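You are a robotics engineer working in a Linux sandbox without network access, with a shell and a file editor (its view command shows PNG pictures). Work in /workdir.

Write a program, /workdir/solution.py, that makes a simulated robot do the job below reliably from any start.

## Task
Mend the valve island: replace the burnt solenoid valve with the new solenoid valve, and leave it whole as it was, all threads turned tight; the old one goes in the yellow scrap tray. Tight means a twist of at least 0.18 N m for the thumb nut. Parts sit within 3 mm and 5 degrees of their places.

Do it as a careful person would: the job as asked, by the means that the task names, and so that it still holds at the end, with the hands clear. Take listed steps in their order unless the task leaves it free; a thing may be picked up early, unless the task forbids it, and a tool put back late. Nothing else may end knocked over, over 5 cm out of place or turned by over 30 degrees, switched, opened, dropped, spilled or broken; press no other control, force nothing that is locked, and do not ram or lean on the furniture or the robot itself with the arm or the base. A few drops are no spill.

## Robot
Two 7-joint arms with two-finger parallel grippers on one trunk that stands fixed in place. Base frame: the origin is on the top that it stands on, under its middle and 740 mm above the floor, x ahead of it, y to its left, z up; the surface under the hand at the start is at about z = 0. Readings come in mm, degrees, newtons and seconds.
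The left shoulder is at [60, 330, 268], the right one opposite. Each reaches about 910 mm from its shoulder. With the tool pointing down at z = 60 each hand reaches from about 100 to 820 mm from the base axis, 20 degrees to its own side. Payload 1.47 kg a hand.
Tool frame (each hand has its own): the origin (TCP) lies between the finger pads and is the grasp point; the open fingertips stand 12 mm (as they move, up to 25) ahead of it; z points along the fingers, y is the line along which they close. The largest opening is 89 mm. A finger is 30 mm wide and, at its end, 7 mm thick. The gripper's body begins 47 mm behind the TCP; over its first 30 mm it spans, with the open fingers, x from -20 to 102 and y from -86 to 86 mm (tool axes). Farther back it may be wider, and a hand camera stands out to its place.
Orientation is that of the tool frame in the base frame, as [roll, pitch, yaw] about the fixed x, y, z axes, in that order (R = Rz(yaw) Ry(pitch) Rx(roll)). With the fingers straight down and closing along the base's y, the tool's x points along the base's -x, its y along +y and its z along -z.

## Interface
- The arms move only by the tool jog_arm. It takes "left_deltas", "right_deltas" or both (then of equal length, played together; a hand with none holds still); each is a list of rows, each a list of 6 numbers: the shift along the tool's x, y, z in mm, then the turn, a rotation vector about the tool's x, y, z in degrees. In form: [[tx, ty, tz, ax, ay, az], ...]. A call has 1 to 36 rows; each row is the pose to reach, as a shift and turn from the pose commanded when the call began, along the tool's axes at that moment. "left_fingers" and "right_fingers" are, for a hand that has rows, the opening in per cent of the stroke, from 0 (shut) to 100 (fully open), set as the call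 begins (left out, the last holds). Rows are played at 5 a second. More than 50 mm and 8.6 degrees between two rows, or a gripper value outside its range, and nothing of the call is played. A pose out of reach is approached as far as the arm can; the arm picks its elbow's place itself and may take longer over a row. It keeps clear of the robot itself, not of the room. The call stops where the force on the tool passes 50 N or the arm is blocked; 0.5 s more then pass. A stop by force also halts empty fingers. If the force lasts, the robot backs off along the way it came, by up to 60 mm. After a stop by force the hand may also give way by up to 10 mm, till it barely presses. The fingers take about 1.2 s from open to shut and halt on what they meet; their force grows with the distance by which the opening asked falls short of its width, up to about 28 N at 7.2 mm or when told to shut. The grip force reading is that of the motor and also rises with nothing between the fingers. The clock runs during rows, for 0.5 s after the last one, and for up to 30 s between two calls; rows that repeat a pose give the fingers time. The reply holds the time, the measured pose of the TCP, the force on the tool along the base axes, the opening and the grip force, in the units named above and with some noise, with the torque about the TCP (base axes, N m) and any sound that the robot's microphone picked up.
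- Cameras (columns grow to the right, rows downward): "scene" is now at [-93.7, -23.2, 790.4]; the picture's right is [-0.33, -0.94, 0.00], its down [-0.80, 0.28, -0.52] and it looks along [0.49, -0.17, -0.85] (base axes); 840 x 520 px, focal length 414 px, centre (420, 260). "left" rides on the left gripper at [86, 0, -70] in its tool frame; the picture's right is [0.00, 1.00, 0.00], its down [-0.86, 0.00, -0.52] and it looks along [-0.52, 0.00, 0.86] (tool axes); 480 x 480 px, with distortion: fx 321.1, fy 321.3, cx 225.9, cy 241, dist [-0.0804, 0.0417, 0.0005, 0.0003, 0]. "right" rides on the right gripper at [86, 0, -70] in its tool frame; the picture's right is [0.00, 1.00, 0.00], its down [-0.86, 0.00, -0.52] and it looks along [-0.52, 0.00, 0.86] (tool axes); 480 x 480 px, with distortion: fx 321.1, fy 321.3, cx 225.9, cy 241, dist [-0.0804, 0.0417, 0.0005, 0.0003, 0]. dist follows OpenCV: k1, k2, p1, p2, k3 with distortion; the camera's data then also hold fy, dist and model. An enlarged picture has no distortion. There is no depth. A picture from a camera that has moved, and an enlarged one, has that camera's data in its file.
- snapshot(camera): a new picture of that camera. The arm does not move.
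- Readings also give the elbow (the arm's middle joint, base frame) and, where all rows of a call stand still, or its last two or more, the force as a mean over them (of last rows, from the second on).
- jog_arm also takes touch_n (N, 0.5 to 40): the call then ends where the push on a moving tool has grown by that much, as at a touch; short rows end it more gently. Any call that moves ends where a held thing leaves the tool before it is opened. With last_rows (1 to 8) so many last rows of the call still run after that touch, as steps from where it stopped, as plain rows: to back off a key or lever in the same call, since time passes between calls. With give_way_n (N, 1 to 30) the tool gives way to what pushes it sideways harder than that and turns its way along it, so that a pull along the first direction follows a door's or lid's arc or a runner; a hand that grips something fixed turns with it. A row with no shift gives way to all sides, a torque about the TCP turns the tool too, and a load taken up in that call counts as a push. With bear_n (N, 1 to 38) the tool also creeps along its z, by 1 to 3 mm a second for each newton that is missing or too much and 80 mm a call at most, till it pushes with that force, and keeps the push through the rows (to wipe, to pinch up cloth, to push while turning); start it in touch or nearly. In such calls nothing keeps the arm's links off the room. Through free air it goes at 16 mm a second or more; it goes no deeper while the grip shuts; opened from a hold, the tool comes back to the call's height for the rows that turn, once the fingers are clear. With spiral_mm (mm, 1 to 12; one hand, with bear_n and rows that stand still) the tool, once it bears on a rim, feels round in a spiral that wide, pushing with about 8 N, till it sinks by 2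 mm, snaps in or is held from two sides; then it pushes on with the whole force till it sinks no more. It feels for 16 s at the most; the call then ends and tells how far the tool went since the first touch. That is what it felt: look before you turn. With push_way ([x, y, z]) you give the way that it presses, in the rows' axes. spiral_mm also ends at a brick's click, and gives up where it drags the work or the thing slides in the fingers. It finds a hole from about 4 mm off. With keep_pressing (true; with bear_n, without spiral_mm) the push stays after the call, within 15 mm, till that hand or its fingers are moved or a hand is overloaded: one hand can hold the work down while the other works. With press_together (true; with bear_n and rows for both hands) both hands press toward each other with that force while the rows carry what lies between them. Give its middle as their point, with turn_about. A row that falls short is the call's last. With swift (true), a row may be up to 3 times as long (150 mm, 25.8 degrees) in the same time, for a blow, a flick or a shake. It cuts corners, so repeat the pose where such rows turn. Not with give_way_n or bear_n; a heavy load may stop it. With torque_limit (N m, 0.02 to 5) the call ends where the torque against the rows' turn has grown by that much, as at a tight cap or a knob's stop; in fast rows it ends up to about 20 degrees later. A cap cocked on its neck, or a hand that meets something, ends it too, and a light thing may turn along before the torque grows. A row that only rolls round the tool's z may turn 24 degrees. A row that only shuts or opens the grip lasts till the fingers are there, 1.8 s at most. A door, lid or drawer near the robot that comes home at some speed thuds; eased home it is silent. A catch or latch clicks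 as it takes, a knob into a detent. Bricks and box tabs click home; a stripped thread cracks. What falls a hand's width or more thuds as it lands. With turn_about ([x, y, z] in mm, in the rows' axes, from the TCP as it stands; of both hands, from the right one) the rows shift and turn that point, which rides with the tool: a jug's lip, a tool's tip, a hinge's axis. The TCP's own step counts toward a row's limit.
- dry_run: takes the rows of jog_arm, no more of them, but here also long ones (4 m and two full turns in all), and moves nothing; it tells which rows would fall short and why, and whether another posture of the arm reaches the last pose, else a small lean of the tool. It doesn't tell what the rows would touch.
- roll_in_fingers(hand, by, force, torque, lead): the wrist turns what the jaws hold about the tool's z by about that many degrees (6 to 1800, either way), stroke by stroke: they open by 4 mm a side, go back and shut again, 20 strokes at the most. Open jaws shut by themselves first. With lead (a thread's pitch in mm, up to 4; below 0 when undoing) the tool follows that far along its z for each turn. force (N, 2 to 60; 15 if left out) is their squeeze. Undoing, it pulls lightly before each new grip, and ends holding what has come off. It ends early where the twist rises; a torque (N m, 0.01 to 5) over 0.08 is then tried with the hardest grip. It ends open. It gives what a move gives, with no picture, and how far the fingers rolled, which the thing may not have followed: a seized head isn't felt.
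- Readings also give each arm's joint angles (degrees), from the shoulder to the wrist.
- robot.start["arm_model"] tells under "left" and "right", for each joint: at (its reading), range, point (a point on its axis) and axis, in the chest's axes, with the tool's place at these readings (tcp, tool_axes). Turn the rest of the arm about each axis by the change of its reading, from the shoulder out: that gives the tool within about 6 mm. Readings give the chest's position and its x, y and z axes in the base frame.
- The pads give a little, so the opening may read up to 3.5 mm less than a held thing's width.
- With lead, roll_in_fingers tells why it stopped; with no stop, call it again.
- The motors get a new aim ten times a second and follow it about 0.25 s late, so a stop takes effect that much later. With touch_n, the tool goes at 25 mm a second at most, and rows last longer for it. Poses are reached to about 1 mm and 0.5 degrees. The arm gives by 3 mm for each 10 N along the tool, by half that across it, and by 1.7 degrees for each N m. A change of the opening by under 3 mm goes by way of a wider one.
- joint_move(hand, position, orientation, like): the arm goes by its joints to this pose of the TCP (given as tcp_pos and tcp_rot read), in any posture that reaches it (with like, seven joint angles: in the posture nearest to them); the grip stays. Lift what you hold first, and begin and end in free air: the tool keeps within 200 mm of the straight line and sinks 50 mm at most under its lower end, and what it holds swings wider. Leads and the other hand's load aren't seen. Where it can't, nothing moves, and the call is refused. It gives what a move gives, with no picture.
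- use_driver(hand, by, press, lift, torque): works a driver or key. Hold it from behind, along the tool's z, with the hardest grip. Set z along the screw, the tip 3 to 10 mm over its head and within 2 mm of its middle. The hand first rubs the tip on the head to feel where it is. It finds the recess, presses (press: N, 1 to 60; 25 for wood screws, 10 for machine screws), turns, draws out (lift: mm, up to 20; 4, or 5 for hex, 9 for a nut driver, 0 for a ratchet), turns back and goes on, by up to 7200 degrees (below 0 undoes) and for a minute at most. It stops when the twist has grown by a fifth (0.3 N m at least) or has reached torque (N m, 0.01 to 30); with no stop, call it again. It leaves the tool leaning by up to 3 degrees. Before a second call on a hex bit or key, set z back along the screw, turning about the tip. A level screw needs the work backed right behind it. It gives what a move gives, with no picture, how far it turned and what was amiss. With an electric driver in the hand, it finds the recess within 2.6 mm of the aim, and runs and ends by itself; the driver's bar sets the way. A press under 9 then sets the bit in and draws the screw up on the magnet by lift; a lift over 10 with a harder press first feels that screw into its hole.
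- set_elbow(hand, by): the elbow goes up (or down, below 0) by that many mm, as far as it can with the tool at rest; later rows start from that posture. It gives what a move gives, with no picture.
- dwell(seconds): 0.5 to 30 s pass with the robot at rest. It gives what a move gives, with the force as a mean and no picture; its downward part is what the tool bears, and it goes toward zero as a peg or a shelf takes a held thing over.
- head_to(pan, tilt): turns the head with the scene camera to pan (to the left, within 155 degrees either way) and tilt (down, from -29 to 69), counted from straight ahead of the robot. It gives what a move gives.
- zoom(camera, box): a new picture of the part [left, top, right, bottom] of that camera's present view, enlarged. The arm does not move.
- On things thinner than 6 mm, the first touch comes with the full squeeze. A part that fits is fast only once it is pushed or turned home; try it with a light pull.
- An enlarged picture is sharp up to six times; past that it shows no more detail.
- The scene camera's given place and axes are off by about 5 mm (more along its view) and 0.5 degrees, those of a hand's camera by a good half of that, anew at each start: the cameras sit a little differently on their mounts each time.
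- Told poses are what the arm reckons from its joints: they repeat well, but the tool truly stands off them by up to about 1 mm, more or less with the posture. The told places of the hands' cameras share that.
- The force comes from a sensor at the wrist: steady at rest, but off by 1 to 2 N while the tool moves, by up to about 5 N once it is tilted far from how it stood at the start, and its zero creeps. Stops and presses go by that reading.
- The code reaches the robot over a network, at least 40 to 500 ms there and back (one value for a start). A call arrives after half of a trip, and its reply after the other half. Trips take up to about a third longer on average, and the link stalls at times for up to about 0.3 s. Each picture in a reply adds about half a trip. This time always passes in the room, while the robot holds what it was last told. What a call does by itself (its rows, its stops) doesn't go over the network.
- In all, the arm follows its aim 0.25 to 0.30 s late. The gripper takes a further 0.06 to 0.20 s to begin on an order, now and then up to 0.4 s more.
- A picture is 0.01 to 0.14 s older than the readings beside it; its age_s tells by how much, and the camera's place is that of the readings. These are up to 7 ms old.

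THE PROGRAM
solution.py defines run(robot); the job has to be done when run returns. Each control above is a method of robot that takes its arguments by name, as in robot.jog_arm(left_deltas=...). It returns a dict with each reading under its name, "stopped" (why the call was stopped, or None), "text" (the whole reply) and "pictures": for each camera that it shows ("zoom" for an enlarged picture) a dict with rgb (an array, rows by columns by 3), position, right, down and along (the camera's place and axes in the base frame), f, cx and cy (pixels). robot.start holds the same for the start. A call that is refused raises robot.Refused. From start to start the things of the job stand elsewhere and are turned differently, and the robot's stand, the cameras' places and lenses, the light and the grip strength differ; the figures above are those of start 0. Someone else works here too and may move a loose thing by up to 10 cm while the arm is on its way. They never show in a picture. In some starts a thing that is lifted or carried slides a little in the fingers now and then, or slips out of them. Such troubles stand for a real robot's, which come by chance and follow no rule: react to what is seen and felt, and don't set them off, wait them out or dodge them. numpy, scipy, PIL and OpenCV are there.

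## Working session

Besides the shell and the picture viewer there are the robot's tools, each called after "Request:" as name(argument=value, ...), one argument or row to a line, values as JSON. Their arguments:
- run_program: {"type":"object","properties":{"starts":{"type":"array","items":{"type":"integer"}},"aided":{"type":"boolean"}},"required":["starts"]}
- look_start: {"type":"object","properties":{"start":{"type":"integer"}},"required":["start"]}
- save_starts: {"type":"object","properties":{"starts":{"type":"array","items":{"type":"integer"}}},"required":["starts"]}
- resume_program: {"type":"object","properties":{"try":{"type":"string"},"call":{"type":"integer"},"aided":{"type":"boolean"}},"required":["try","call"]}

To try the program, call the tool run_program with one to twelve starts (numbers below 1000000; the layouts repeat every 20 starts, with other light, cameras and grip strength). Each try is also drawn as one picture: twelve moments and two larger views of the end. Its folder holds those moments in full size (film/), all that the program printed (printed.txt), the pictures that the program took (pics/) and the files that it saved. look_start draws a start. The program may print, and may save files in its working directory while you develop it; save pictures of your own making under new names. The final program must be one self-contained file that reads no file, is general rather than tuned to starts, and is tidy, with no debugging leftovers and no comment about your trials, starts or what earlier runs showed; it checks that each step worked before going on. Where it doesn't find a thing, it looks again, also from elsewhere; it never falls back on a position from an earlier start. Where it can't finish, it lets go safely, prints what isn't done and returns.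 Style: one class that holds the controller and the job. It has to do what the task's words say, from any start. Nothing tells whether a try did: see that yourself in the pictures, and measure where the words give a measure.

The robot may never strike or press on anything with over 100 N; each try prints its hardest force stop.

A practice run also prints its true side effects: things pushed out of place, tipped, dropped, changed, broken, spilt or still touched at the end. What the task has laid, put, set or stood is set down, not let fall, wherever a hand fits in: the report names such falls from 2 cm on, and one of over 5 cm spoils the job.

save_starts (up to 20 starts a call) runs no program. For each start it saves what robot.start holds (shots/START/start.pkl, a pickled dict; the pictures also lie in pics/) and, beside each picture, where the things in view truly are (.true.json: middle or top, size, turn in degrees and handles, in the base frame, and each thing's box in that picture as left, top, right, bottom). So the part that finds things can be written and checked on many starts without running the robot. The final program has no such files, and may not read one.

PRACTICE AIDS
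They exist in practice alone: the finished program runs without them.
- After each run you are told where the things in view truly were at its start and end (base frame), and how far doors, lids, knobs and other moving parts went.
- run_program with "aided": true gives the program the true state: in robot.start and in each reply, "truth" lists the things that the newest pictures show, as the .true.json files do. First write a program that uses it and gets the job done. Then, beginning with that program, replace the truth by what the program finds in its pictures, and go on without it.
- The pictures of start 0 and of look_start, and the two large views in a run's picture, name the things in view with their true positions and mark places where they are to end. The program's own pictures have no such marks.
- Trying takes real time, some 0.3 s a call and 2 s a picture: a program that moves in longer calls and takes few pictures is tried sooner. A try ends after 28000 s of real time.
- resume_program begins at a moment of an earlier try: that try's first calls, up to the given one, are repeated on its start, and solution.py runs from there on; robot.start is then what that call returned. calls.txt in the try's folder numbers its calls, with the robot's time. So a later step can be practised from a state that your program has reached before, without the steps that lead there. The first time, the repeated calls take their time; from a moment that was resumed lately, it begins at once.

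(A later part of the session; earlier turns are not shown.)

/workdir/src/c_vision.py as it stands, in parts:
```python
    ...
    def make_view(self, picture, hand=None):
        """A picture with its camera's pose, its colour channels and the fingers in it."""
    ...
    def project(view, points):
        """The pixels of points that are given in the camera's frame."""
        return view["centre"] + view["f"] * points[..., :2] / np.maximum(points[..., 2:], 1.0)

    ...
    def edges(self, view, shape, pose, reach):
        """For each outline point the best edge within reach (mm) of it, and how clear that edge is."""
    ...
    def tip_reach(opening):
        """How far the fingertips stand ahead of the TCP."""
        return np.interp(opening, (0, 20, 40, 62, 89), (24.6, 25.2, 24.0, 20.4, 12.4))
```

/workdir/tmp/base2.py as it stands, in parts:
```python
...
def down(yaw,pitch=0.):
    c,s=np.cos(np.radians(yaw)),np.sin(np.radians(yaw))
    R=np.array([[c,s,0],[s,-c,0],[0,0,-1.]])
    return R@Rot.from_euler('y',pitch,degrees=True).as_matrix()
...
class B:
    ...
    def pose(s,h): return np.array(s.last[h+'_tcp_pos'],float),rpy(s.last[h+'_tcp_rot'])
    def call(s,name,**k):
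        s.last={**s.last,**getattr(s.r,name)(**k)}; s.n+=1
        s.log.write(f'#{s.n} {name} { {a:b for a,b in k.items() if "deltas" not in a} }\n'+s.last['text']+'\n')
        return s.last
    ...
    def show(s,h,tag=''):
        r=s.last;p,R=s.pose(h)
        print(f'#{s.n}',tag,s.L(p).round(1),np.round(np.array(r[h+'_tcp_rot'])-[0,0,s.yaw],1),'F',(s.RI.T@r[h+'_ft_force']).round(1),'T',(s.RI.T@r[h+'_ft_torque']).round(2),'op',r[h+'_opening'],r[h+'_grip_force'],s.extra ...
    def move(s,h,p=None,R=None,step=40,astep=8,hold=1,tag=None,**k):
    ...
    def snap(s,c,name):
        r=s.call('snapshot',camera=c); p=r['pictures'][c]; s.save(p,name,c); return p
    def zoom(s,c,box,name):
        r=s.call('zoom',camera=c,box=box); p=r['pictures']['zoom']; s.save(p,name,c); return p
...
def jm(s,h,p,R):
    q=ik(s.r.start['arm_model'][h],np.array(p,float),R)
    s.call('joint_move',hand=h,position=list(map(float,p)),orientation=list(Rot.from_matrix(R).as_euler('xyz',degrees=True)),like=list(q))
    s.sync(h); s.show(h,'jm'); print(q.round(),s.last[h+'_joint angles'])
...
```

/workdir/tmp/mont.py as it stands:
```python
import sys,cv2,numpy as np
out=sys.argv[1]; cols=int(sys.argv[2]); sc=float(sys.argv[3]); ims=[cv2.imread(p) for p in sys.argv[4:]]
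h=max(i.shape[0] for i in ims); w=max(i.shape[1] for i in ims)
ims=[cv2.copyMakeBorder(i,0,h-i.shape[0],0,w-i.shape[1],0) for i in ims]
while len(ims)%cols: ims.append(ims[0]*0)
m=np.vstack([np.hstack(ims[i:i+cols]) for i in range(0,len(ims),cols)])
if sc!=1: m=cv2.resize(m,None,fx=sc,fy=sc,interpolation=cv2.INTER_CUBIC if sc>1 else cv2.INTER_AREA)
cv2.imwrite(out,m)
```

```bash
cd /workdir && grep -h -v -E '^(left_|right_|clock|chest|head|#)' runs/0*/log.txt | sed -E 's/[-0-9.]+/N/g' | sort | uniq -c | sort -rn | cut -c1-330 | head -40; cat tmp/lg.py; python3 tmp/lg.py 014_start4 right 1 45 | cut -c1-200
```

```text
    312 right joints allow a turn about the tool's z of: [N, N]
    100 N times; it has an f, cx and cy of its own
     36 taken
     28 left joints allow a turn about the tool's z of: [N, N]
     16 stopped in row N (right hand): the force on the tool changed by as much as was asked; the commanded pose now lies on the row's line, as far along as the tool got
      8 heard: pop
      6 right hand out of reach, approached as far as the arm can: row N (row N: the arm would meet the robot's body; short by N mm and N degrees)
      3 strokes: N
      3 fingers rolled: N
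      2 right hand out of reach, approached as far as the arm can: row N (row N: joint N, N at its end (N is at the shoulder); short by N mm and N degrees)
      1 stopped: it has come off its thread and is still held
      1 stopped in row N (right hand): the torque grew by the amount asked; the commanded pose is now the measured one
      1 left hand out of reach, approached as far as the arm can: row N (row N: joint N, N at its end (N is at the shoulder); short by N mm and N degrees)
      1 heard: snap
import sys,re
t=open(f'runs/{sys.argv[1]}/log.txt').read(); h=sys.argv[2]; a,b=int(sys.argv[3]),int(sys.argv[4])
for blk in re.split(r'^#',t,flags=re.M)[1:]:
    n=int(blk.split()[0])
    if a<=n<=b:
        L=blk.split('\n')
        g=lambda k:next((l.split(': ',1)[1] for l in L if l.startswith(k)),'')
        ex=' | '.join(l for l in L[1:] if l and not l.startswith(('left_','right_','clock','chest','head')) and 'allow a turn' not in l)
        if 'zoom' in L[0] or 'snapshot' in L[0]: continue
        print(L[0][:70],'t',g('clock'),g(h+'_tcp_pos'),'F',g(h+'_ft_force'),'op',g(h+'_opening'),g(h+'_grip_force'),ex[:200])
1 jog_arm {} t 2.3 [369.6, -323.8, 312.0] F [-0.2, 0.1, -0.2] op 88.8 0.0 
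2 jog_arm {} t 4.5 [339.4, -324.4, 590.0] F [0.0, -0.3, 0.3] op 88.8 0.1 
4 joint_move {'hand': 'right', 'position': [358.4350288425444, -150.42 t 7.1 [358.8, -150.5, 259.6] F [-0.1, -0.2, -0.1] op 88.8 0.0 
5 jog_arm {} t 8.5 [357.8, -150.4, 200.1] F [0.2, -0.3, 0.2] op 88.8 0.1 
7 jog_arm {} t 10.1 [364.9, -156.8, 134.9] F [0.2, 0.1, 0.1] op 88.8 0.0 
9 jog_arm {} t 13.7 [358.8, -163.3, 190.2] F [-0.1, 0.0, -0.2] op 88.8 0.1 
11 jog_arm {} t 17.4 [365.1, -157.3, 135.3] F [0.2, -0.1, 0.1] op 88.8 0.1 
13 jog_arm {} t 19.0 [371.7, -164.9, 199.9] F [-0.1, 0.1, -0.1] op 88.8 0.0 
15 jog_arm {} t 20.8 [423.6, -257.4, 149.5] F [-0.3, 0.1, 0.2] op 88.8 0.1 
17 jog_arm {'right_fingers': 36} t 22.6 [364.4, -157.0, 125.3] F [0.3, -0.2, 0.0] op 32.4 0.1 
18 jog_arm {'touch_n': 4} t 24.3 [364.9, -156.8, 106.9] F [-0.1, 0.0, 0.0] op 32.4 0.1 
19 jog_arm {'right_fingers': 0} t 25.9 [365.1, -156.7, 107.0] F [0.7, 0.6, 0.2] op 19.9 27.6 
21 jog_arm {} t 28.3 [365.3, -157.1, 150.4] F [-0.1, -0.2, -0.6] op 19.9 27.8 heard: pop
23 jog_arm {} t 30.5 [238.4, -283.4, 149.8] F [0.1, 0.0, -0.9] op 19.9 27.9 
25 jog_arm {} t 33.5 [238.1, -282.9, 49.7] F [0.0, -0.1, -0.6] op 19.9 27.5 
26 jog_arm {'touch_n': 2} t 35.4 [239.0, -283.3, 41.8] F [0.1, 0.2, -0.1] op 19.9 28.4 stopped in row 6 (right hand): the force on the tool changed by as much as was asked; the commanded pose now lies
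27 jog_arm {'right_fingers': 45} t 36.8 [239.0, -283.3, 41.8] F [-0.1, 0.1, 0.3] op 40.1 0.0 
28 jog_arm {'right_fingers': 100} t 38.3 [237.9, -283.5, 130.4] F [0.2, 0.0, -0.1] op 88.8 0.1 
30 jog_arm {} t 40.5 [375.4, -191.1, 139.4] F [-0.2, -0.1, -0.1] op 88.8 0.1 
32 jog_arm {} t 44.2 [351.9, -168.8, 189.4] F [0.1, 0.0, 0.1] op 88.8 0.0 
34 jog_arm {} t 47.8 [344.1, -177.0, 140.0] F [-0.2, 0.0, 0.3] op 88.8 0.0 
36 jog_arm {} t 49.7 [264.2, -98.0, 149.6] F [0.3, -0.3, -0.1] op 88.8 0.1 
```

```bash
cd /workdir && ls runs/014_start9/film runs/014_start9/pics | head -40; python3 tmp/mont.py tmp/a.png 2 1 $(ls runs/014_start9/film/* | tail -2) $(ls runs/014_start12/film/* | tail -2)
```

```text
runs/014_start9/film:
00_0s.png
01_5s.png
02_5s.png
03_10s.png
04_16s.png
05_22s.png
06_22s.png
07_28s.png
08_34s.png
09_41s.png
10_41s.png
11_46s.png

runs/014_start9/pics:
000_left.json
000_left.png
000_right.json
000_right.png
000_scene.json
000_scene.png
003_scene.json
003_scene.png
007_zoom.json
007_zoom.png
009_zoom.json
009_zoom.png
012_zoom.json
012_zoom.png
014_zoom.json
014_zoom.png
016_zoom.json
016_zoom.png
019_zoom.json
019_zoom.png
023_zoom.json
023_zoom.png
026_zoom.json
026_zoom.png
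028_zoom.json
```

View /workdir/runs/014_start9/film.png

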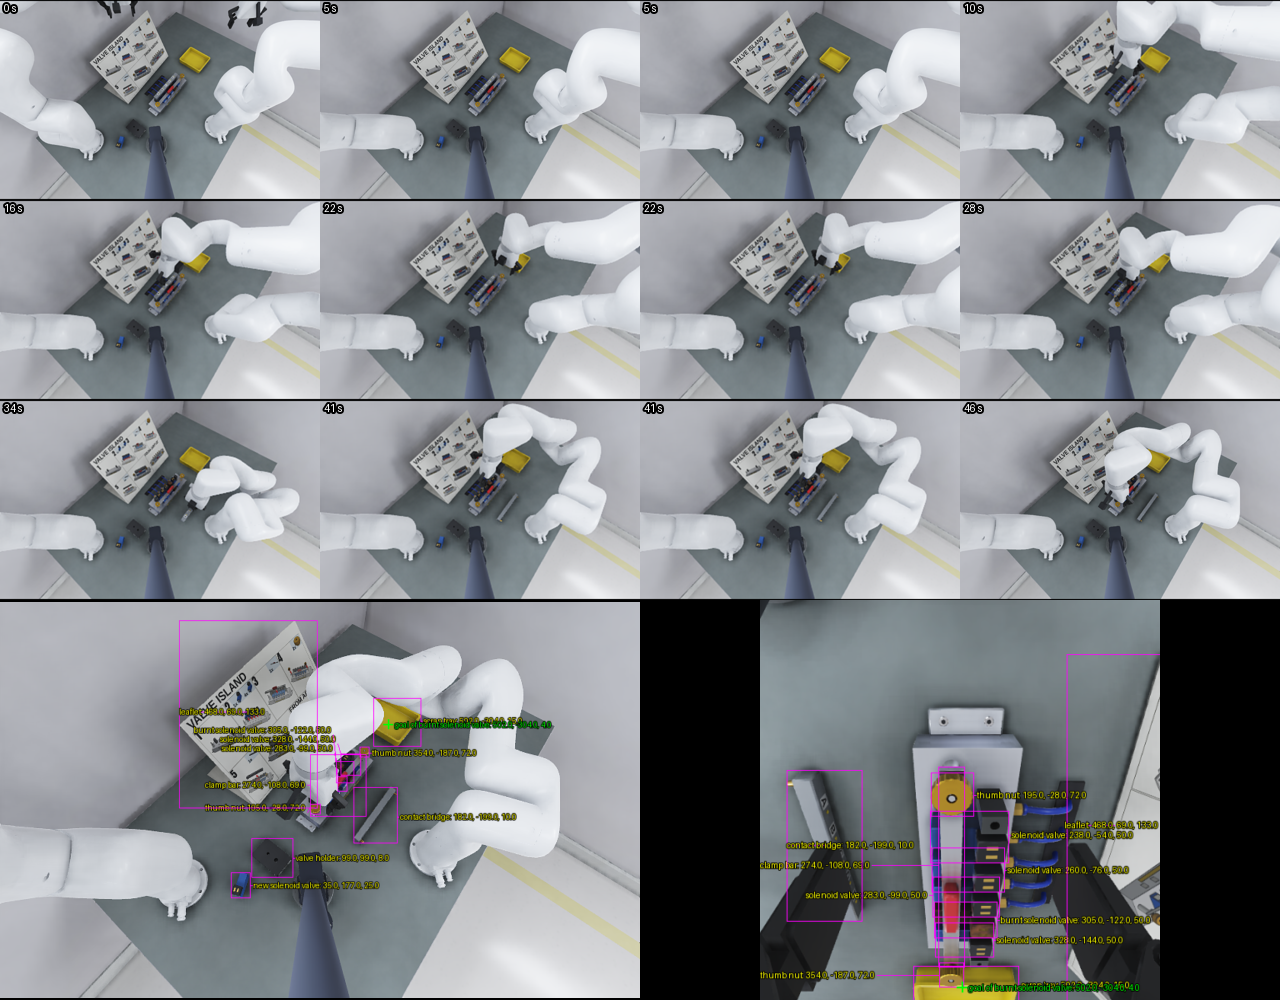

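```bash
cd /workdir && cat > tmp/exp_pole.py <<'EOF'
def run(robot):
    b=B(robot,(274,-108),-45)
    base={'left':np.array([60,330,0.]),'right':np.array([60,-330,0.])}
    def park(k):
        p,R=b.pose(k); d=(p-base[k])*[1,1,0]; d/=np.linalg.norm(d)
        b.move(k,base[k]+280*d+[0,0,590],step=48,tag='park')
    park('left'); park('right'); h='right'
    # look at the pole from the side and the front
    for name,p,hd,pitch in (('p1',(200,-560,330),-75,25),('p2',(420,-330,330),-40,25),('p3',(420,-130,330),-15,25)):
        try:
            b.jm(h,p,down(hd,-pitch)); b.zoom(h,[0,0,480,480],name)
        except robot.Refused as e: print(e)
    b.jm(h,(274,-108,200),down(40))
    b.zoom(h,[0,0,480,480],'isl')
    # how far does a plain jog get toward the valve behind the pole?
    p0,R0=b.cmd[h]
    def rows(goals):
        return [list(np.r_[R0.T@(np.array(p,float)-p0),Rot.from_matrix(R0.T@down(a)).as_rotvec(degrees=True)]) for p,a in goals]
    for goals in ([((250,100,150),60),((35,177,150),70),((35,177,39),70)],[((250,100,150),60),((128,185,150),70),((128,185,39),70)],[((250,100,150),60),((35,177,150),160),((35,177,39),160)]):
        print(robot.dry_run(right_deltas=rows(goals))['text'])
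    b.move(h,(250,100,200),down(60),tag='a'); print(b.last['right_elbow'])
    b.move(h,(35,177,200),down(70),tag='b'); print(b.last['right_elbow'],b.last['right_joint angles']); b.snap('scene','s1')
    b.move(h,(250,100,200),down(60),tag='c'); print(b.last['right_elbow'])
    b.call('joint_move',hand=h,position=[35,177,140],orientation=[180,0,70]); b.show(h,'jm');print(b.last['right_elbow'],b.last['right_joint angles'],b.last['clock']); b.snap('scene','s2')
EOF
cat tmp/base2.py tmp/exp_pole.py > solution.py
```

```text
(no output)
```

Request:
run_program(
  starts=[9],
  aided=true,
)

```text
start 9: the program crashed; ended at 21 s after 18 calls; force stops 0; side effects: none; picture: runs/015_start9/film.png
truly, at the start (base frame, mm): clamp bar middle [274.0, -108.0, 69.0], turned -45.0 degrees; solenoid valve middle [238.0, -54.0, 50.0], turned -45.0 degrees; solenoid valve middle [260.0, -76.0, 50.0], turned -45.0 degrees; solenoid valve middle [283.0, -99.0, 50.0], turned -45.0 degrees; new solenoid valve middle [35.0, 177.0, 25.0], turned 70.0 degrees; solenoid valve middle [328.0, -144.0, 50.0], turned -45.0 degrees; thumb nut middle [195.0, -28.0, 72.0], turned -45.0 degrees; thumb nut middle [354.0, -187.0, 72.0], turned -45.0 degrees; contact bridge middle [295.0, -87.0, 78.0], turned -45.0 degrees; burnt solenoid valve middle [305.0, -122.0, 50.0], turned -45.0 degrees; yellow scrap tray top [502.0, -304.0, 4.0], turned -45.0 degrees; leaflet middle [468.0, 69.0, 133.0], turned -41.0 degrees; scrap tray middle [502.0, -304.0, 15.0], turned -45.0 degrees
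truly, at the end (base frame, mm): clamp bar middle [274.0, -108.0, 69.0], turned -45.0 degrees; solenoid valve middle [238.0, -54.0, 50.0], turned -45.0 degrees; solenoid valve middle [260.0, -76.0, 50.0], turned -45.0 degrees; solenoid valve middle [283.0, -99.0, 50.0], turned -45.0 degrees; new solenoid valve middle [35.0, 177.0, 25.0], turned 70.0 degrees; solenoid valve middle [328.0, -144.0, 50.0], turned -45.0 degrees; thumb nut middle [195.0, -28.0, 72.0], turned -45.0 degrees; thumb nut middle [354.0, -187.0, 72.0], turned -45.0 degrees; contact bridge middle [295.0, -87.0, 78.0], turned -45.0 degrees; burnt solenoid valve middle [305.0, -122.0, 50.0], turned -45.0 degrees; yellow scrap tray top [502.0, -304.0, 4.0], turned -45.0 degrees; valve holder middle [99.0, 99.0, 8.0], turned -45.0 degrees; leaflet middle [468.0, 69.0, 133.0], turned -41.0 degrees
m [118.1  87.7 329.8] [179.7  24.9  30.1] F [-0.8  0.5  0.3] T [-0.01 -0.07  0.03] op 89.0 0.1 
[ 20.   4.   0.  96.  14. 101.  35.] [19.9, 3.6, 0.5, 95.5, 14.1, 101.5, 35.5]
#9 jm [  0.4   0.6 200.1] [179.9  -0.1  84.8] F [-0.3 -0.3 -0.3] T [ 0.05 -0.04 -0.02] op 89.0 0.1 
[ 46. -31.   0. 150.   0.  61.   6.] [46.9, -30.6, -0.8, 149.9, -0.6, 60.6, 6.7]
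right hand would fall short: row 2, 3 (row 2: the arm would meet the other arm; short by 64.0 mm and 3.0 degrees; no clear posture reaches the last pose from here; it does with the tool turned by [14.0, 6.0, 0.0] degrees about the base axes)
right hand would fall short: row 2, 3 (row 2: the arm would meet the other arm; short by 11.0 mm and 1.0 degrees; another posture of the arm reaches the last pose)
right hand would fall short: row 2, 3 (row 2: the arm would meet the other arm; short by 113.0 mm and 50.0 degrees; no clear posture reaches the last pose from here; it does with the tool turned by [5.0, 14.0, 0.0] degrees about the base axes)
#11 a [-165.6  129.1  199.4] [179.9   0.3 105.3] F [-0.1 -0.4 -0.6] T [ 0.07 -0.01 -0.01] op 89.0 0.1 
[87.1, -273.9, 559.0]
#12 b [-309.6   60.   200.5] [179.8   0.1 111.9] F [ 0.1 -0.1 -0.6] T [0.03 0.03 0.  ] op 89.0 0.0 right hand out of reach, approached as far as the arm can: row 5 (row 5: the arm would meet the other arm; short by 30.0 mm and 1.0 degrees)
[74.1, -255.1, 556.1] [64.8, 4.8, 21.4, 116.2, -2.2, 59.5, 20.3]
#14 c [-164.2  130.7  199.1] [-179.6    0.2  105.2] F [-0.1 -0.1  0. ] T [ 0.01 -0.01 -0.01] op 89.0 0.1 
[87.9, -273.1, 558.9]
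Traceback (most recent call last):
  File "solution.py", line 110, in run
    b.call('joint_move',hand=h,position=[35,177,140],orientation=[180,0,70]); b.show(h,'jm');print(b.last['right_elbow'],b.last['right_joint angles'],b.last['clock']); b.snap('scene','s2')
    ~~~~~~^^^^^^^^^^^^^^^^^^^^^^^^^^^^^^^^^^^^^^^^^^^^^^^^^^^^^^^^^^^^^^^^^^
  File "solution.py", line 22, in call
    s.last={**s.last,**getattr(s.r,name)(**k)}; s.n+=1
                       ~~~~~~~~~~~~~~~~~^^^^^
Refused: it found no way there; nothing moved
```

```bash
cd /workdir && python3 tmp/mont.py tmp/a.png 3 1 runs/015_start9/{p1,p2,p3,isl,s1}.png; head -12 runs/015_start9/printed.txt | cut -c1-200
```

```text
#1 park [-194.7  243.1  590.2] [-179.9    0.1 -135. ] F [-0.1 -0.2 -0.4] T [ 0.02 -0.01  0.  ] op 89.0 0.1 
#2 park [ 254.2 -179.7  589.8] [-179.9    0.1 -135. ] F [-0.1 -0.1  0. ] T [ 0.04  0.01 -0.01] op 89.0 0.1 
#3 jm [ 267.1 -372.1  330. ] [-179.9   24.9  -29.9] F [-0.1 -0.   0.3] T [-0.04 -0.04 -0.01] op 89.0 0.1 
[-64. -20.   0. 119.   5. 106.  12.] [-64.0, -19.8, 0.4, 118.6, 5.1, 105.5, 11.6]
#5 jm [260.4 -54.1 329.4] [180.   25.2   4.9] F [ 0.5 -0.1  0.2] T [ 0.01  0.06 -0.01] op 89.0 0.0 
[ -9.  -6.   0. 106.  13. 101.  31.] [-10.5, -5.5, 1.2, 105.7, 13.0, 101.6, 30.9]
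#7 jm [118.1  87.7 329.8] [179.7  24.9  30.1] F [-0.8  0.5  0.3] T [-0.01 -0.07  0.03] op 89.0 0.1 
[ 20.   4.   0.  96.  14. 101.  35.] [19.9, 3.6, 0.5, 95.5, 14.1, 101.5, 35.5]
#9 jm [  0.4   0.6 200.1] [179.9  -0.1  84.8] F [-0.3 -0.3 -0.3] T [ 0.05 -0.04 -0.02] op 89.0 0.1 
[ 46. -31.   0. 150.   0.  61.   6.] [46.9, -30.6, -0.8, 149.9, -0.6, 60.6, 6.7]
right hand would fall short: row 2, 3 (row 2: the arm would meet the other arm; short by 64.0 mm and 3.0 degrees; no clear posture reaches the last pose from here; it does with the tool turned by [14.
right hand would fall short: row 2, 3 (row 2: the arm would meet the other arm; short by 11.0 mm and 1.0 degrees; another posture of the arm reaches the last pose)
```

View /workdir/tmp/a.png

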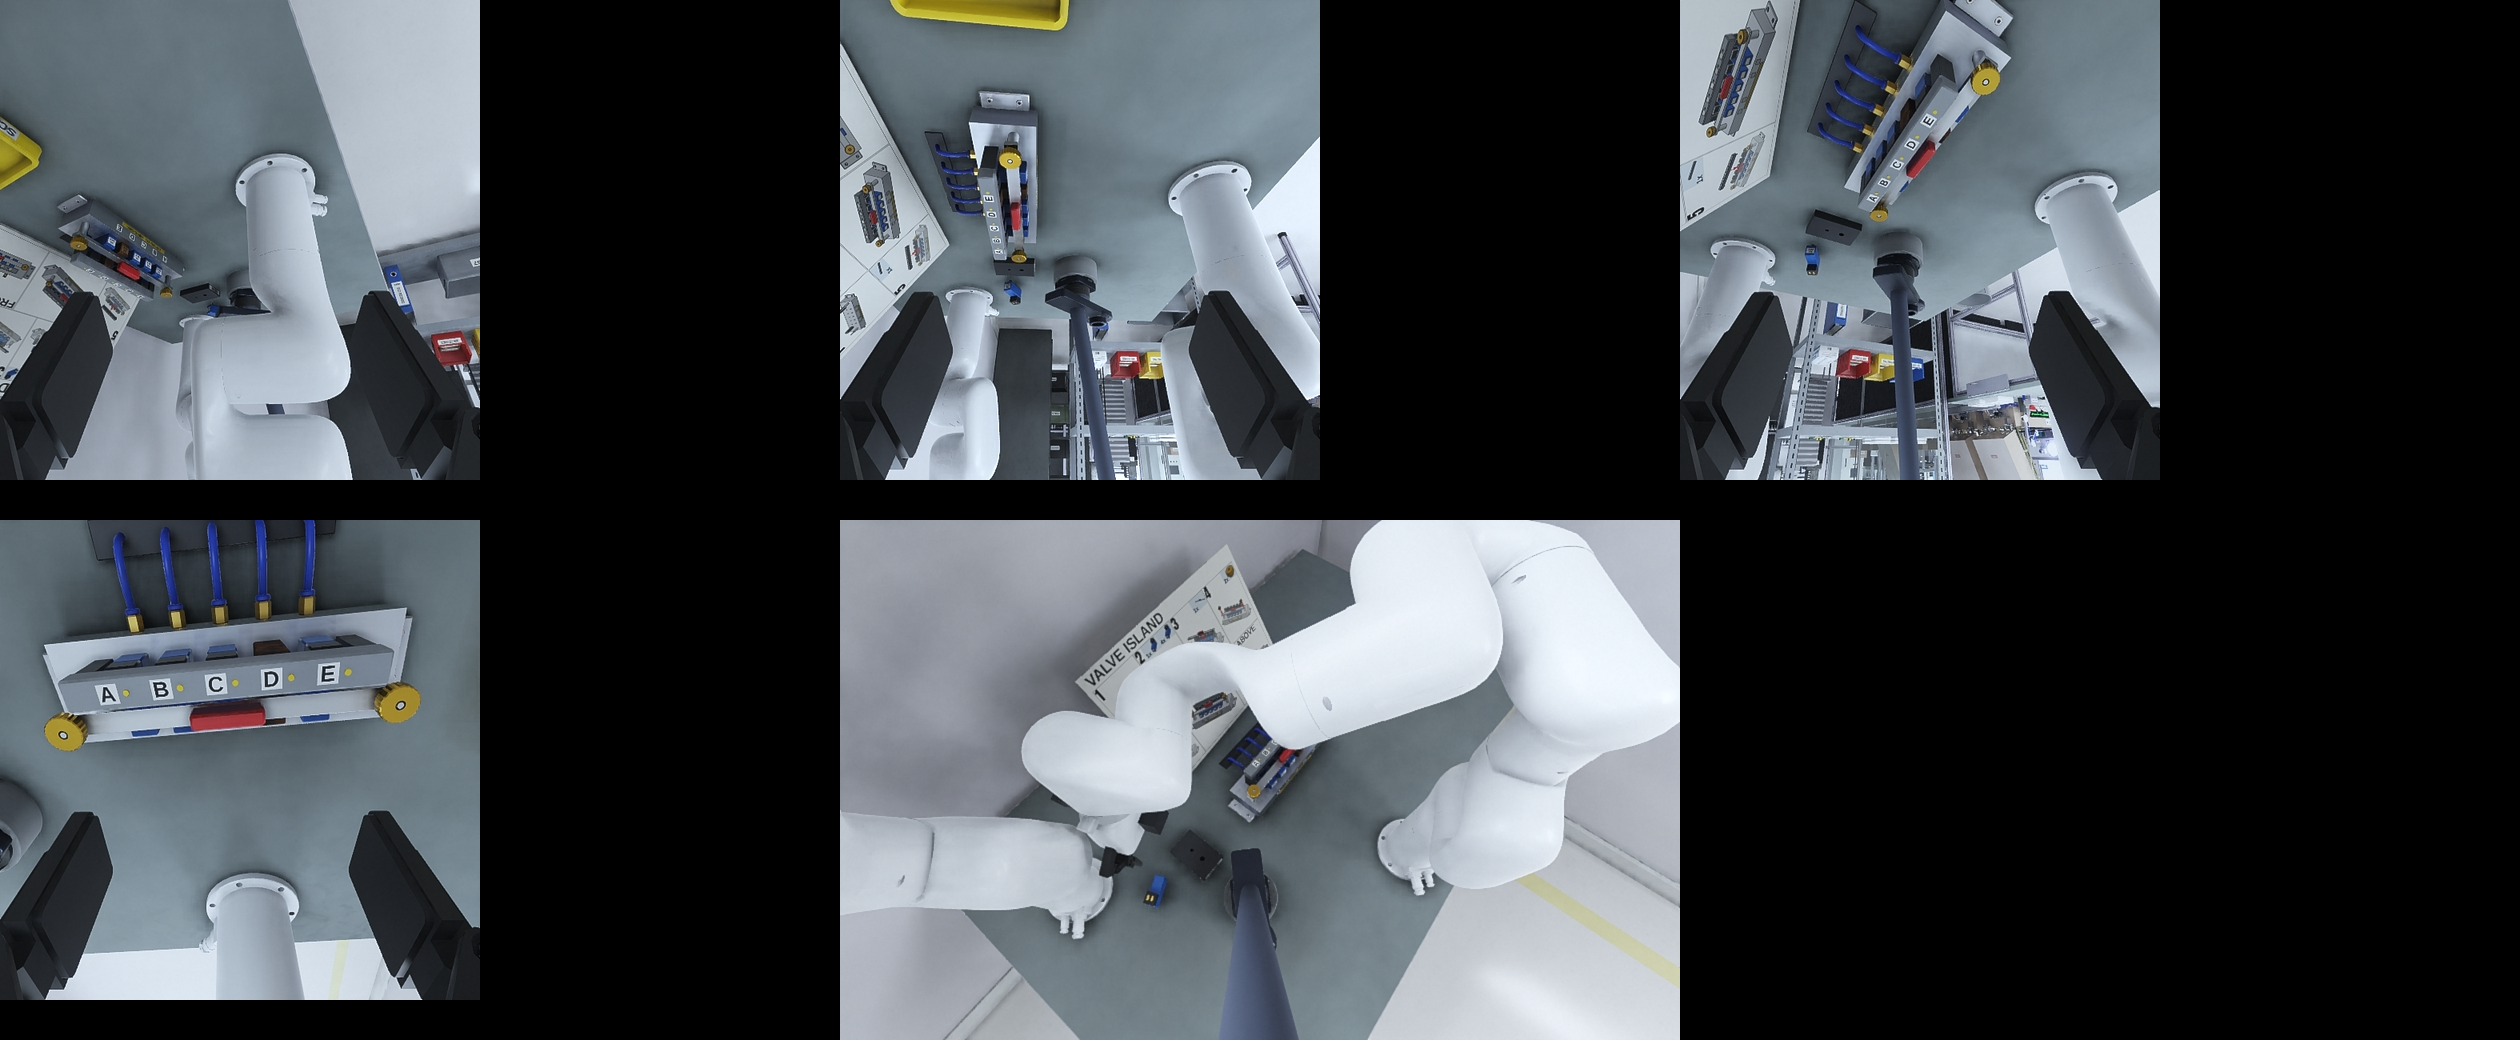

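```bash
cd /workdir
cat > src/a_head.py <<'EOF'
"""Mend the valve island: swap the burnt solenoid valve for the new one.

Lengths are in mm, angles in degrees, and poses are 4 x 4 matrices in the base frame.
The island's frame lies on the table under the middle of the clamp bar, with x from
valve A to valve E and y toward the contact bridge. A part's frame lies under its foot.
"""
import itertools

import cv2
import numpy as np
from scipy.optimize import least_squares
from scipy.spatial.transform import Rotation

inv = np.linalg.inv
norm = np.linalg.norm


def frame(x=0.0, y=0.0, z=0.0, rx=0.0, ry=0.0, rz=0.0):
    """The pose made of a shift and a rotation vector."""
    pose = np.eye(4)
    pose[:3, :3] = cv2.Rodrigues(np.radians([rx, ry, rz], dtype=float))[0]
    pose[:3, 3] = x, y, z
    return pose


def unframe(pose):
    return np.r_[pose[:3, 3], Rotation.from_matrix(pose[:3, :3]).as_rotvec(degrees=True)]


def apply(pose, points):
    return np.asarray(points, float) @ pose[:3, :3].T + pose[:3, 3]


def raised(pose, by):
    return frame(z=by) @ pose


def wrap(angle):
    return (angle + 180.0) % 360.0 - 180.0


def bearing(vector):
    return np.degrees(np.arctan2(vector[1], vector[0]))


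def block(low, high, bevel=0.0):
    """The corners of a box with bevelled edges."""
    low, high = np.array(low, float), np.array(high, float)
    signs = np.array(list(itertools.product((-1, 1), repeat=3)))
    halves = [(high - low) / 2 - bevel * (1 - axis) for axis in np.eye(3)]
    return np.unique(np.vstack([(low + high) / 2 + signs * half for half in halves]), axis=0)


def drum(x, y, *rings):
    """The points of upright circles, each given as (radius, height)."""
    turn = np.linspace(0, 2 * np.pi, 24, endpoint=False)
    return np.vstack([np.c_[x + r * np.cos(turn), y + r * np.sin(turn), 0 * turn + z] for r, z in rings])


def moved(shape, pose):
    return [(hue, apply(pose, points), solid) for hue, points, solid in shape]


def corners(shape):
    return np.vstack([points for _, points, _ in shape])


def beads(start, end, radius, count=5):
    """A row of spheres, each as (x, y, z, radius)."""
    return np.c_[np.linspace(start, end, count), np.full(count, radius)]


# A shape is a list of convex marks: (what sets it off from its surround, its points, is it solid).
YELLOW, RED, BLUE, LIGHT, DARK, ANY = range(6)
SLOTS = (-64, -32, 0, 32, 64)
NUTS = ("nut at A", "nut at E")


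def valve_shape(body_hue, coil_hue):
    return [(body_hue, block((-10, -28, 9.5), (10, 28, 33), 1.5), True),
            (coil_hue, block((-10, 6, 33), (10, 28, 49), 1.5), True),
            (LIGHT, block((-5.6, 13, 49.2), (-2.4, 21, 49.2)), False),
            (LIGHT, block((2.4, 13, 49.2), (5.6, 21, 49.2)), False),
            (YELLOW, drum(0, -14, (4, 1), (4, 9), (3, 0)), True),
            (YELLOW, drum(0, 14, (3, 1), (3, 9), (2, 0)), True)]


NUT = [(YELLOW, drum(0, 0, (11.8, 4), (12.7, 5), (12.7, 14), (11.8, 15)), True),
       (DARK, drum(0, 0, (3.2, 15)), False),
       (YELLOW, drum(0, 0, (7, 0), (7, 4)), True)]
SHAPES = {
    "bridge": [(ANY, block((-96, -10, 10), (96, 10, 28), 2), True),
               (YELLOW, drum(-88, 0, (3, 1), (3, 10), (2, 0)), True),
               (YELLOW, drum(88, 0, (2, 1), (2, 10), (1.2, 0)), True)]
              + [(YELLOW, drum(x + 7, 0, (2, 28.2)), False) for x in SLOTS]
              + [(LIGHT, block((x - 10, -6, 28), (x + 2, 6, 28)), False) for x in SLOTS],
    "bar": [(RED, block((-25, -6, 6), (25, 6, 22), 2.5), True),
            (ANY, block((-124, -8, 0), (124, 8, 6)), True)]
           + [(DARK, drum(x, 0, (4, 6)), False) for x in (-112, 112)],
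    NUTS[0]: NUT,
    NUTS[1]: NUT,
    "new valve": valve_shape(BLUE, DARK),
    "burnt valve": valve_shape(ANY, ANY),
    "tray": [(YELLOW, np.vstack([block((-65, -75, 30), (65, 75, 30)), block((-60, -70, 0), (60, 70, 0))]), True)],
    "leaflet": [(LIGHT, block((-210, 0, 0), (210, 2, 297)), True)],
    "manifold": [(ANY, block((-150, -26, 0), (150, 54, 34)), True), (ANY, block((-95, 54, 0), (95, 125, 36)), True),
                 (ANY, block((-95, -16, 34), (95, 40, 74)), True), (ANY, block((-116, -4, 34), (116, 4, 78)), True)],
}
HOMES = {"bridge": frame(0, 29, 64), "bar": frame(0, 0, 58), NUTS[0]: frame(-112, 0, 64), NUTS[1]: frame(112, 0, 64)}
SHAPES["island"] = (moved(SHAPES["bridge"], HOMES["bridge"]) + moved(SHAPES["bar"][:1], HOMES["bar"])
                    + moved(NUT[:2], HOMES[NUTS[0]]) + moved(NUT[:2], HOMES[NUTS[1]]))
SHAPES["valve row"] = [mark for x in SLOTS for mark in moved(SHAPES["burnt valve"][:4], frame(x, 12, 25))]

# For each part: the TCP's height over its foot in the grip, its width between the fingers,
# and how far over its seat it first meets the island.
GRIPS = {"bridge": (42.5, 20, 10), "bar": (34.5, 12, 20), NUTS[0]: (33, 25, 14), NUTS[1]: (33, 25, 14),
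         "new valve": (39.5, 56, 9), "burnt valve": (39.5, 56, 9)}

HANDS = ("left", "right")
DOWN = frame(rx=180)    # the tool pointing down, with its camera toward x
WRIST_TURN = 140        # how far the last joint is turned either way
TRAY_FLOOR = 4
PITCH = 1.0             # of the nuts' thread
TIGHT = 0.28            # N m
EOF
cat > src/b_motion.py <<'EOF'


class ValveIslandMender:
    """The controller and the job.

    A step that cannot be done raises RuntimeError; a part that leaves the fingers raises InterruptedError.
    """

    def __init__(self, robot):
        self.robot = robot
        self.reading = dict(robot.start)
        self.aim = {hand: self.tool(hand) for hand in HANDS}        # the commanded poses
        self.mount = {hand: np.eye(4) for hand in HANDS}            # each camera's offset from its told pose
        self.head = np.array(robot.start["pictures"]["scene"]["position"])
        self.hand = self.worker = HANDS[0]      # the hand now in use, and the one that works on the island
        self.island = np.eye(4)
        self.lies = {}                          # the pose of each thing that is not in the hand
        self.homes = {}                         # the pose of each part in its seat
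        self.held, self.grip, self.width = None, np.eye(4), 0.0
        self.cells, self.bare = None, None      # a grid over the table, and where it was seen to be empty
        self.turns = {}                         # how far each nut was turned to come off

    # ------------------------------------------------------------------ moving

    def call(self, control, **arguments):
        reply = getattr(self.robot, control)(**arguments)
        self.reading.update(reply)
        return reply

    def read(self, name):
        return np.array(self.reading[f"{self.hand}_{name}"], float)

    def tool(self, hand=None):
        """The measured pose of a hand."""
        hand = hand or self.hand
        pose = frame(*self.reading[hand + "_tcp_pos"])
        pose[:3, :3] = Rotation.from_euler("xyz", self.reading[hand + "_tcp_rot"], degrees=True).as_matrix()
        return pose

    def rows(self, poses):
        return {self.hand + "_deltas": [unframe(inv(self.aim[self.hand]) @ pose).tolist() for pose in poses]}

    def play(self, poses, opening=None, **options):
        """Take the tool through these poses, with the fingers at an opening. Tells whether nothing stopped it."""
        if opening is not None:
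            options[self.hand + "_fingers"] = float(np.clip((opening + 0.6) / 0.9, 0, 100)) if opening else 0
        for first in range(0, len(poses), 36):
            part = poses[first:first + 36]
            reply = self.call("jog_arm", **self.rows(part), **options)
            short = "out of reach" in reply["text"]
            self.aim[self.hand] = self.tool() if short or reply["stopped"] or "bear_n" in options else part[-1]
            self.check_held()
            if short:
                raise RuntimeError("the arm cannot reach its goal")
            if reply["stopped"]:
                return False
        return True

    def line(self, goal, step=40.0):
        start = self.aim[self.hand]
        way = unframe(inv(start) @ goal)
        count = int(max(norm(way[:3]) / step, norm(way[3:]) / 8)) + 1
        return [start @ frame(*way * share) for share in np.arange(1, count + 1) / count]

    def move(self, goal, step=40.0, opening=None):
        """Go straight to a pose through free air."""
        if not self.play(self.line(goal, step) + [goal], opening):
            raise RuntimeError("the hand met something on its way")

    def feel(self, by, force, step=2.0):
        """Go up or down until the push has grown by a force. Tells whether it has."""
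        start = self.aim[self.hand]
        goal = raised(start, by)
        if self.play(self.line(goal, step) + [goal], touch_n=force):
            return False
        self.aim[self.hand] = raised(start, self.tool()[2, 3] - start[2, 3])
        return True

    def weigh(self, by):
        """Go up or down a little, and tell how much the upward force on the tool has grown."""
        before = self.read("ft_force")[2]
        goal = raised(self.aim[self.hand], by)
        self.play(self.line(goal, 2.0) + [goal] * 3)
        return self.read("ft_force")[2] - before

    def fingers(self, opening):
        self.play([self.aim[self.hand]], opening)

    def check_held(self):
        if self.held and self.read("opening") < self.width - 5:
            name, self.held = self.held, None
            self.lies[name] = self.tool() @ self.grip
            raise InterruptedError(f"the {name} slipped out of the fingers")

    def travel(self, goal):
        """Go to a pose by the lowest way that is clear: straight up, across by the joints, straight down."""
        start = self.aim[self.hand]
        for height in (0, 70, 95, 115, 135, 160, 200, 260, 340, 450):
            first, last = (raised(pose, max(0.0, height - pose[2, 3])) for pose in (start, goal))
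            ends = self.posture(first, self.read("joint angles")), self.posture(last)
            if ends[0] is not None and ends[1] is not None and all(
                    self.clearance(angles) > 8 for angles in np.linspace(*ends, 16)):
                break
        else:
            raise RuntimeError("no clear way for the arm")
        if first[2, 3] > start[2, 3]:
            self.move(first)
        self.swing(last, ends[1])
        if last[2, 3] > goal[2, 3]:
            self.move(goal)

    def swing(self, goal, angles):
        """Go to a pose by the joints."""
        turn = Rotation.from_matrix(goal[:3, :3]).as_euler("xyz", degrees=True)
        try:
            reply = self.call("joint_move", hand=self.hand, position=goal[:3, 3].tolist(),
                              orientation=turn.tolist(), like=angles.tolist())
        except self.robot.Refused as refusal:
            raise RuntimeError(f"the arm cannot go there ({refusal})") from None
        self.aim[self.hand] = self.tool() if reply["stopped"] else goal
        self.check_held()
        if reply["stopped"]:
            raise RuntimeError("the hand met something on its way")

    def park(self, hand):
        """Draw a hand up high toward the place where it began, out of the way and out of the head's view."""
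        self.hand = hand
        way = (self.robot.start[hand + "_tcp_pos"] - self.base()) * [1, 1, 0]
        goal = frame(*self.base() + 280 * way / norm(way) + [0, 0, 590])
        if self.lies:
            self.travel(goal @ frame(rz=bearing(way)) @ DOWN)
        else:
            goal[:3, :3] = self.aim[hand][:3, :3]
            self.move(goal, 48)

    # ------------------------------------------------------------------ the arms and the room around them

    def base(self, hand=None):
        return np.array(self.robot.start["arm_model"][hand or self.hand]["point"][0]) * [1, 1, 0]

    def azimuth(self, pose):
        return bearing(pose[:3, 3] - self.base())

    def links(self, hand, angles):
        """The tool's pose, and each joint's place and axis, at these joint angles."""
        arm = self.robot.start["arm_model"][hand]
        pose = frame(*self.robot.start["chest position"])
        places, axes = [], []
        for place, axis, turn in zip(np.array(arm["point"]), np.array(arm["axis"]), angles - arm["at"]):
            places.append(apply(pose, place))
            axes.append(pose[:3, :3] @ axis)
            spin = frame(0, 0, 0, *axis * turn)
            spin[:3, 3] = place - spin[:3, :3] @ place
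            pose = pose @ spin
        tool = frame(*arm["tcp"])
        tool[:3, :3] = np.transpose(arm["tool_axes"])
        return pose @ tool, np.array(places), np.array(axes)

    def posture(self, goal, near=None):
        """Joint angles that reach a pose, or None: those nearest to some given ones, else with the elbow on top."""
        arm = self.robot.start["arm_model"][self.hand]
        sense, azimuth = np.sign(arm["axis"][0][2]), self.azimuth(goal @ frame(z=-200))
        angles = near
        if near is None:
            angles = np.array([sense * azimuth, -20, 0, 130, 0, 70, sense * wrap(azimuth - bearing(goal[:3, 0]))])
        for _ in range(40):
            tool, places, axes = self.links(self.hand, angles)
            error = np.r_[(goal - tool)[:3, 3] / 200, np.radians(unframe(goal @ tool.T.dot(np.diag([1, 1, 1, 0])))[3:])]
            if norm(error) < 2e-3:
                low, high = np.transpose(arm["range"])
                turned = near is None and abs(angles[6]) > WRIST_TURN + 4
                return None if turned or np.any(angles < low + 3) or np.any(angles > high - 3) else angles
            slopes = np.vstack([np.cross(axes, tool[:3, 3] - places).T / 200, axes.T])
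            slopes[:, 2] *= near is not None
            step = slopes.T @ np.linalg.solve(slopes @ slopes.T + 1e-4 * np.eye(6), error)
            angles = angles + np.degrees(step) * min(1.0, 0.3 / np.abs(step).max())
        return None

    def bulk(self, hand, angles, opening):
        """Spheres that cover an arm: its column, its links, and its hand with what that holds."""
        tool, places, axes = self.links(hand, angles)
        shoulder, elbow, wrist = places[1], places[3], places[4]
        column = np.vstack([beads(self.base(hand), shoulder, 55), beads(shoulder, shoulder - 80 * axes[1], 55, 2)])
        links = np.vstack([beads(shoulder - 40 * axes[1], elbow, 62), beads(elbow, wrist, 55, 7)])
        half, tip = opening / 2, self.tip_reach(opening)
        side = np.array([(10, half + 3, tip - 5, 5), (-10, half + 3, tip - 5, 5), (7, half + 6, tip - 22, 9),
                         (-7, half + 6, tip - 22, 9), (0, half + 14, -35, 16), (0, half + 22, -62, 22), (78, 22, -72, 26)])
        gripper = np.vstack([side, side * [1, -1, 1, 1], beads((0, 0, -105), (0, 0, -250), 52, 4)])
        if self.held and hand == self.hand:
            outline = corners(SHAPES[self.held])
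            low, high = outline.min(0), outline.max(0)
            load = np.vstack([beads((low[0], y, z), (high[0], y, z), 0, 11)
                              for y in np.linspace(low[1], high[1], 3) for z in (low[2], high[2])])
            gripper = np.vstack([gripper, np.c_[apply(self.grip, load[:, :3]), load[:, 3]]])
        gripper[:, :3] = apply(tool, gripper[:, :3])
        return column, links, gripper

    def gaps(self, points, name):
        """How far each point is from a thing."""
        local = apply(inv(self.lies[name]), points)
        return np.min([norm(local - np.clip(local, mark.min(0), mark.max(0)), axis=-1)
                       for _, mark, solid in SHAPES[name] if solid], axis=0)

    def clearance(self, angles, opening=None, without=None):
        """How near the arm in use comes, at these joint angles, to the things or to the rest of the robot."""
        other = HANDS[self.hand == HANDS[0]]
        column, links, gripper = self.bulk(self.hand, angles, self.read("opening") if opening is None else opening)
        robot = np.vstack([*self.bulk(other, np.array(self.reading[other + "_joint angles"]), 89),
                           beads((0, 0, 20), (0, 0, 110), 52, 3), beads((0, 0, 120), self.head, 22, 20)])
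        arm = np.vstack([links, gripper])
        gaps = [(norm(mine[:, None, :3] - theirs[:, :3], axis=2) - mine[:, 3:] - theirs[:, 3]).min()
                for mine, theirs in ((arm, robot), (gripper, column))]
        return min(gaps + [(self.gaps(arm[:, :3], name) - arm[:, 3]).min() for name in self.lies if name != without])

    def room(self, pose, opening=None, without=None):
        """The clearance of the arm with the tool at a pose; far below zero if it cannot get there."""
        angles = self.posture(pose)
        return -999.0 if angles is None else self.clearance(angles, opening, without)

EOF
python3 - <<'EOF'
import re
p='/workdir/src/b_motion.py'; s=open(p).read()
s=s.replace("""            error = np.r_[(goal - tool)[:3, 3] / 200, np.radians(unframe(goal @ tool.T.dot(np.diag([1, 1, 1, 0])))[3:])]
""","""            error = np.r_[(goal - tool)[:3, 3] / 200, np.radians(unframe(goal @ inv(tool))[3:])]
""")
open(p,'w').write(s)
EOF
cat > tmp/vt.py <<'EOF'
import sys,pickle,time,glob,json,os
exec(''.join(open('/workdir/src/'+f).read() for f in sorted(os.listdir('/workdir/src')) if f[0] in 'abcde'))
np.set_printoptions(precision=2,suppress=True)
class FakeRobot:
    Refused=KeyError
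    def __init__(s,n): s.start=pickle.load(open(f'/workdir/shots/{n}/start.pkl','rb'))
v=ValveIslandMender(FakeRobot(0))
def load(path,op=89):
    p=pickle.load(open(path,'rb'))
    if p.get('tool') is None: w=v.make_view(p); w['rgb']=p['rgb']; return w,p
    if isinstance(p['tool'],tuple): T=np.eye(4);T[:3,3],T[:3,:3]=p['tool']
    else: T=p['tool']
    v.tool=lambda h=None:T; v.hand='right'; v.reading['right_opening']=p.get('opening',op)
    if 'mount' in p: v.mount['right']=p['mount']
    w=v.make_view(p,'right'); w['rgb']=p['rgb']; w['tool']=T; return w,p
def draw(w,shape,pose,txt='',im=None,tol=.64):
    im=w['rgb'][:,:,::-1].copy() if im is None else im
    if pose is not None:
        e=v.edges(w,shape,pose,tol/.64*1.2); px=v.project(w,apply(inv(w['camera'])@pose,e['places']))
        for q,c,m in zip(px,e['clear'],e['miss']): cv2.circle(im,(int(q[0]*16),int(q[1]*16)),20,(0,255,0) if c>.5 and abs(m)<tol else (255,0,255),-1,cv2.LINE_AA,4)
    cv2.putText(im,txt,(5,20),0,.6,(0,0,255),2); return im
def sheet(ims,cols,sc=1,out='/workdir/tmp/a.png'):
    h=max(i.shape[0] for i in ims); w=max(i.shape[1] for i in ims)
    ims=[cv2.copyMakeBorder(i,0,h-i.shape[0],0,w-i.shape[1],0) for i in ims]
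    while len(ims)%cols: ims.append(ims[0]*0)
    m=np.vstack([np.hstack(ims[i:i+cols]) for i in range(0,len(ims),cols)])
    cv2.imwrite(out,cv2.resize(m,None,fx=sc,fy=sc,interpolation=cv2.INTER_AREA))
def truth(n):
    th={}
    for c in ('scene','left','right'):
        for t in json.load(open(f'/workdir/shots/{n}/pics/000_{c}.true.json'))['things']: th[t['name']]=t
    return th
EOF
cat > tmp/t2.py <<'EOF'
exec(open('/workdir/tmp/vt.py').read())
# reach / clearance of the new-valve grasps in every layout, from the truth
for n in range(20):
    if n==5: continue
    T=truth(n); m=ValveIslandMender(FakeRobot(n)); P=lambda k:frame(*T[k]['centre'][:2],rz=T[k]['yaw'])
    m.island=P('clamp bar'); m.lies={'manifold':m.island,'new valve':P('new solenoid valve'),'leaflet':P('leaflet')@frame(y=-96,rx=-27),'tray':P('scrap tray')}
    near=min(HANDS,key=lambda h:norm(m.base(h)-m.island[:3,3]))
    for h in HANDS:
        m.hand=h; way=(m.robot.start[h+'_tcp_pos']-m.base())*[1,1,0]
        m.reading[h+'_joint angles']=m.posture(frame(*m.base()+280*way/norm(way)+[0,0,590],rz=bearing(way))@DOWN)
    t=time.time();out=''
    for h in (near,HANDS[near==HANDS[0]]):
        m.hand=h
        for turn in (0,180,90,270):
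            r=[m.room(m.lies['new valve']@frame(z=25,rz=turn)@frame(ry=-tilt)@frame(z=14.5)@DOWN,72 if turn%180==0 else 36,'new valve') for tilt in (0,15,30,-15,-30)]
            out+=' '+('/'.join('-' if x<-900 else str(int(x)) for x in r) if max(r)>-900 else 'X')
        out+=' ||'
    print(n,out,round(time.time()-t,1))
EOF
python3 tmp/t2.py
```

```text
0  10/7/4/13/-4 10/13/14/7/4 20/35/16/-4/-26 -/-/-/-11/-26 || 10/7/4/13/-5 10/-/-/7/4 20/-/-/-4/-26 16/37/27/-11/-26 || 0.1
1  -/-/-/-/5 16/11/6/-3/-26 22/27/27/3/-1 26/23/21/27/27 || 16/16/15/11/4 16/11/-/-3/-26 22/27/27/3/-1 -/-/-/27/27 || 0.2
2  -/-/-/-/-26 -4/1/-3/-23/0 19/24/24/2/-15 22/19/15/24/24 || 6/6/0/-10/-26 -4/-/-/-23/0 19/24/24/2/-15 -/-/-/24/24 || 0.1
3  -4/-4/-/-5/-5 -4/-5/-/-4/-4 7/-/-/-11/-26 X || -4/-4/-4/-5/-5 -/-/-/-4/-4 7/28/34/-11/-26 34/21/0/34/34 || 0.2
4  55/-/-/57/59 10/40/59/-16/-13 40/-/-/39/27 40/39/38/41/31 || 55/37/-/57/59 10/40/59/-16/-13 40/-/-/39/27 X || 0.1
6  7/25/26/-13/-26 -/-/-/25/26 12/26/28/-11/-21 21/12/-/26/28 || 7/25/26/-13/-26 23/10/-3/25/26 -/-/-/-/-21 21/12/0/27/28 || 0.2
7  8/34/36/-15/-26 33/28/-/34/36 31/34/-/28/25 -/-/-/-/35 || 8/34/36/-15/-26 -/-/-/34/36 31/34/-/28/25 31/28/25/34/36 || 0.2
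8  22/20/19/25/23 22/25/23/20/0 -/-/-/-/-4 54/51/39/52/46 || -/-/-/25/27 22/25/27/20/0 35/54/46/8/-4 54/51/-/52/46 || 0.2
9  -21/-5/-18/-65/-72 -/-/-/-5/-18 -21/17/49/-27/-48 -21/-27/-48/17/51 || X -/-/-/5/-18 X -/-/-/-/56 || 0.2
10  7/8/0/-15/-26 7/3/-/-3/-16 16/-/-/9/-2 X || 7/8/0/-15/-26 7/3/-8/-3/-16 -/-/-/9/-2 20/9/-2/22/22 || 0.2
11  14/17/12/-8/-23 22/-/-/17/12 36/33/27/37/29 23/-/-/-5/-15 || 14/17/-/-8/-23 22/23/-/17/12 X 23/-/-/-5/-15 || 0.1
12  17/18/19/12/7 17/-/-/18/19 32/29/24/32/32 21/-/-/1/-2 || -/-/-/-/7 -/-/7/-/- -/29/24/-/- -/-/-/-/-2 || 0.3
13  X -/-/-/11/2 X -/-/-/-15/-26 || 17/-/-/19/19 17/19/19/11/2 51/33/8/43/12 10/34/-/-15/-26 || 0.1
14  13/14/14/14/0 13/14/15/14/14 15/35/25/-4/-2 -/-/-/-/-13 || 13/14/14/14/0 -/-/-/14/14 15/35/-/-4/-2 19/37/22/-1/-14 || 0.1
15  68/76/81/58/41 -/-/-/80/81 91/63/36/118/78 37/59/-/18/5 || 68/76/81/58/45 68/58/-/80/81 -/-/-/118/78 37/59/78/18/5 || 0.1
16  X 15/16/-/7/-5 9/10/12/-11/-26 9/8/-/10/12 || 16/7/-5/16/18 15/-/-/7/-5 9/10/12/-11/-26 9/-/-/10/12 || 0.2
17  9/-/-/-11/-26 9/5/0/10/11 1/2/3/0/0 1/-/-/2/3 || 9/10/11/-11/-26 X 1/2/3/0/0 1/0/0/2/3 || 0.2
18  -/-/-/-/33 22/30/42/18/12 41/-14/-62/64/43 16/27/46/-14/-62 || -/-/-/-/34 X -/-/-/-/43 X || 0.2
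19  97/98/100/98/101 -/-/-/-/80 112/99/48/93/31 75/94/31/54/36 || 97/98/-/98/101 97/98/-/96/80 X 75/-/-/54/36 || 0.2
```

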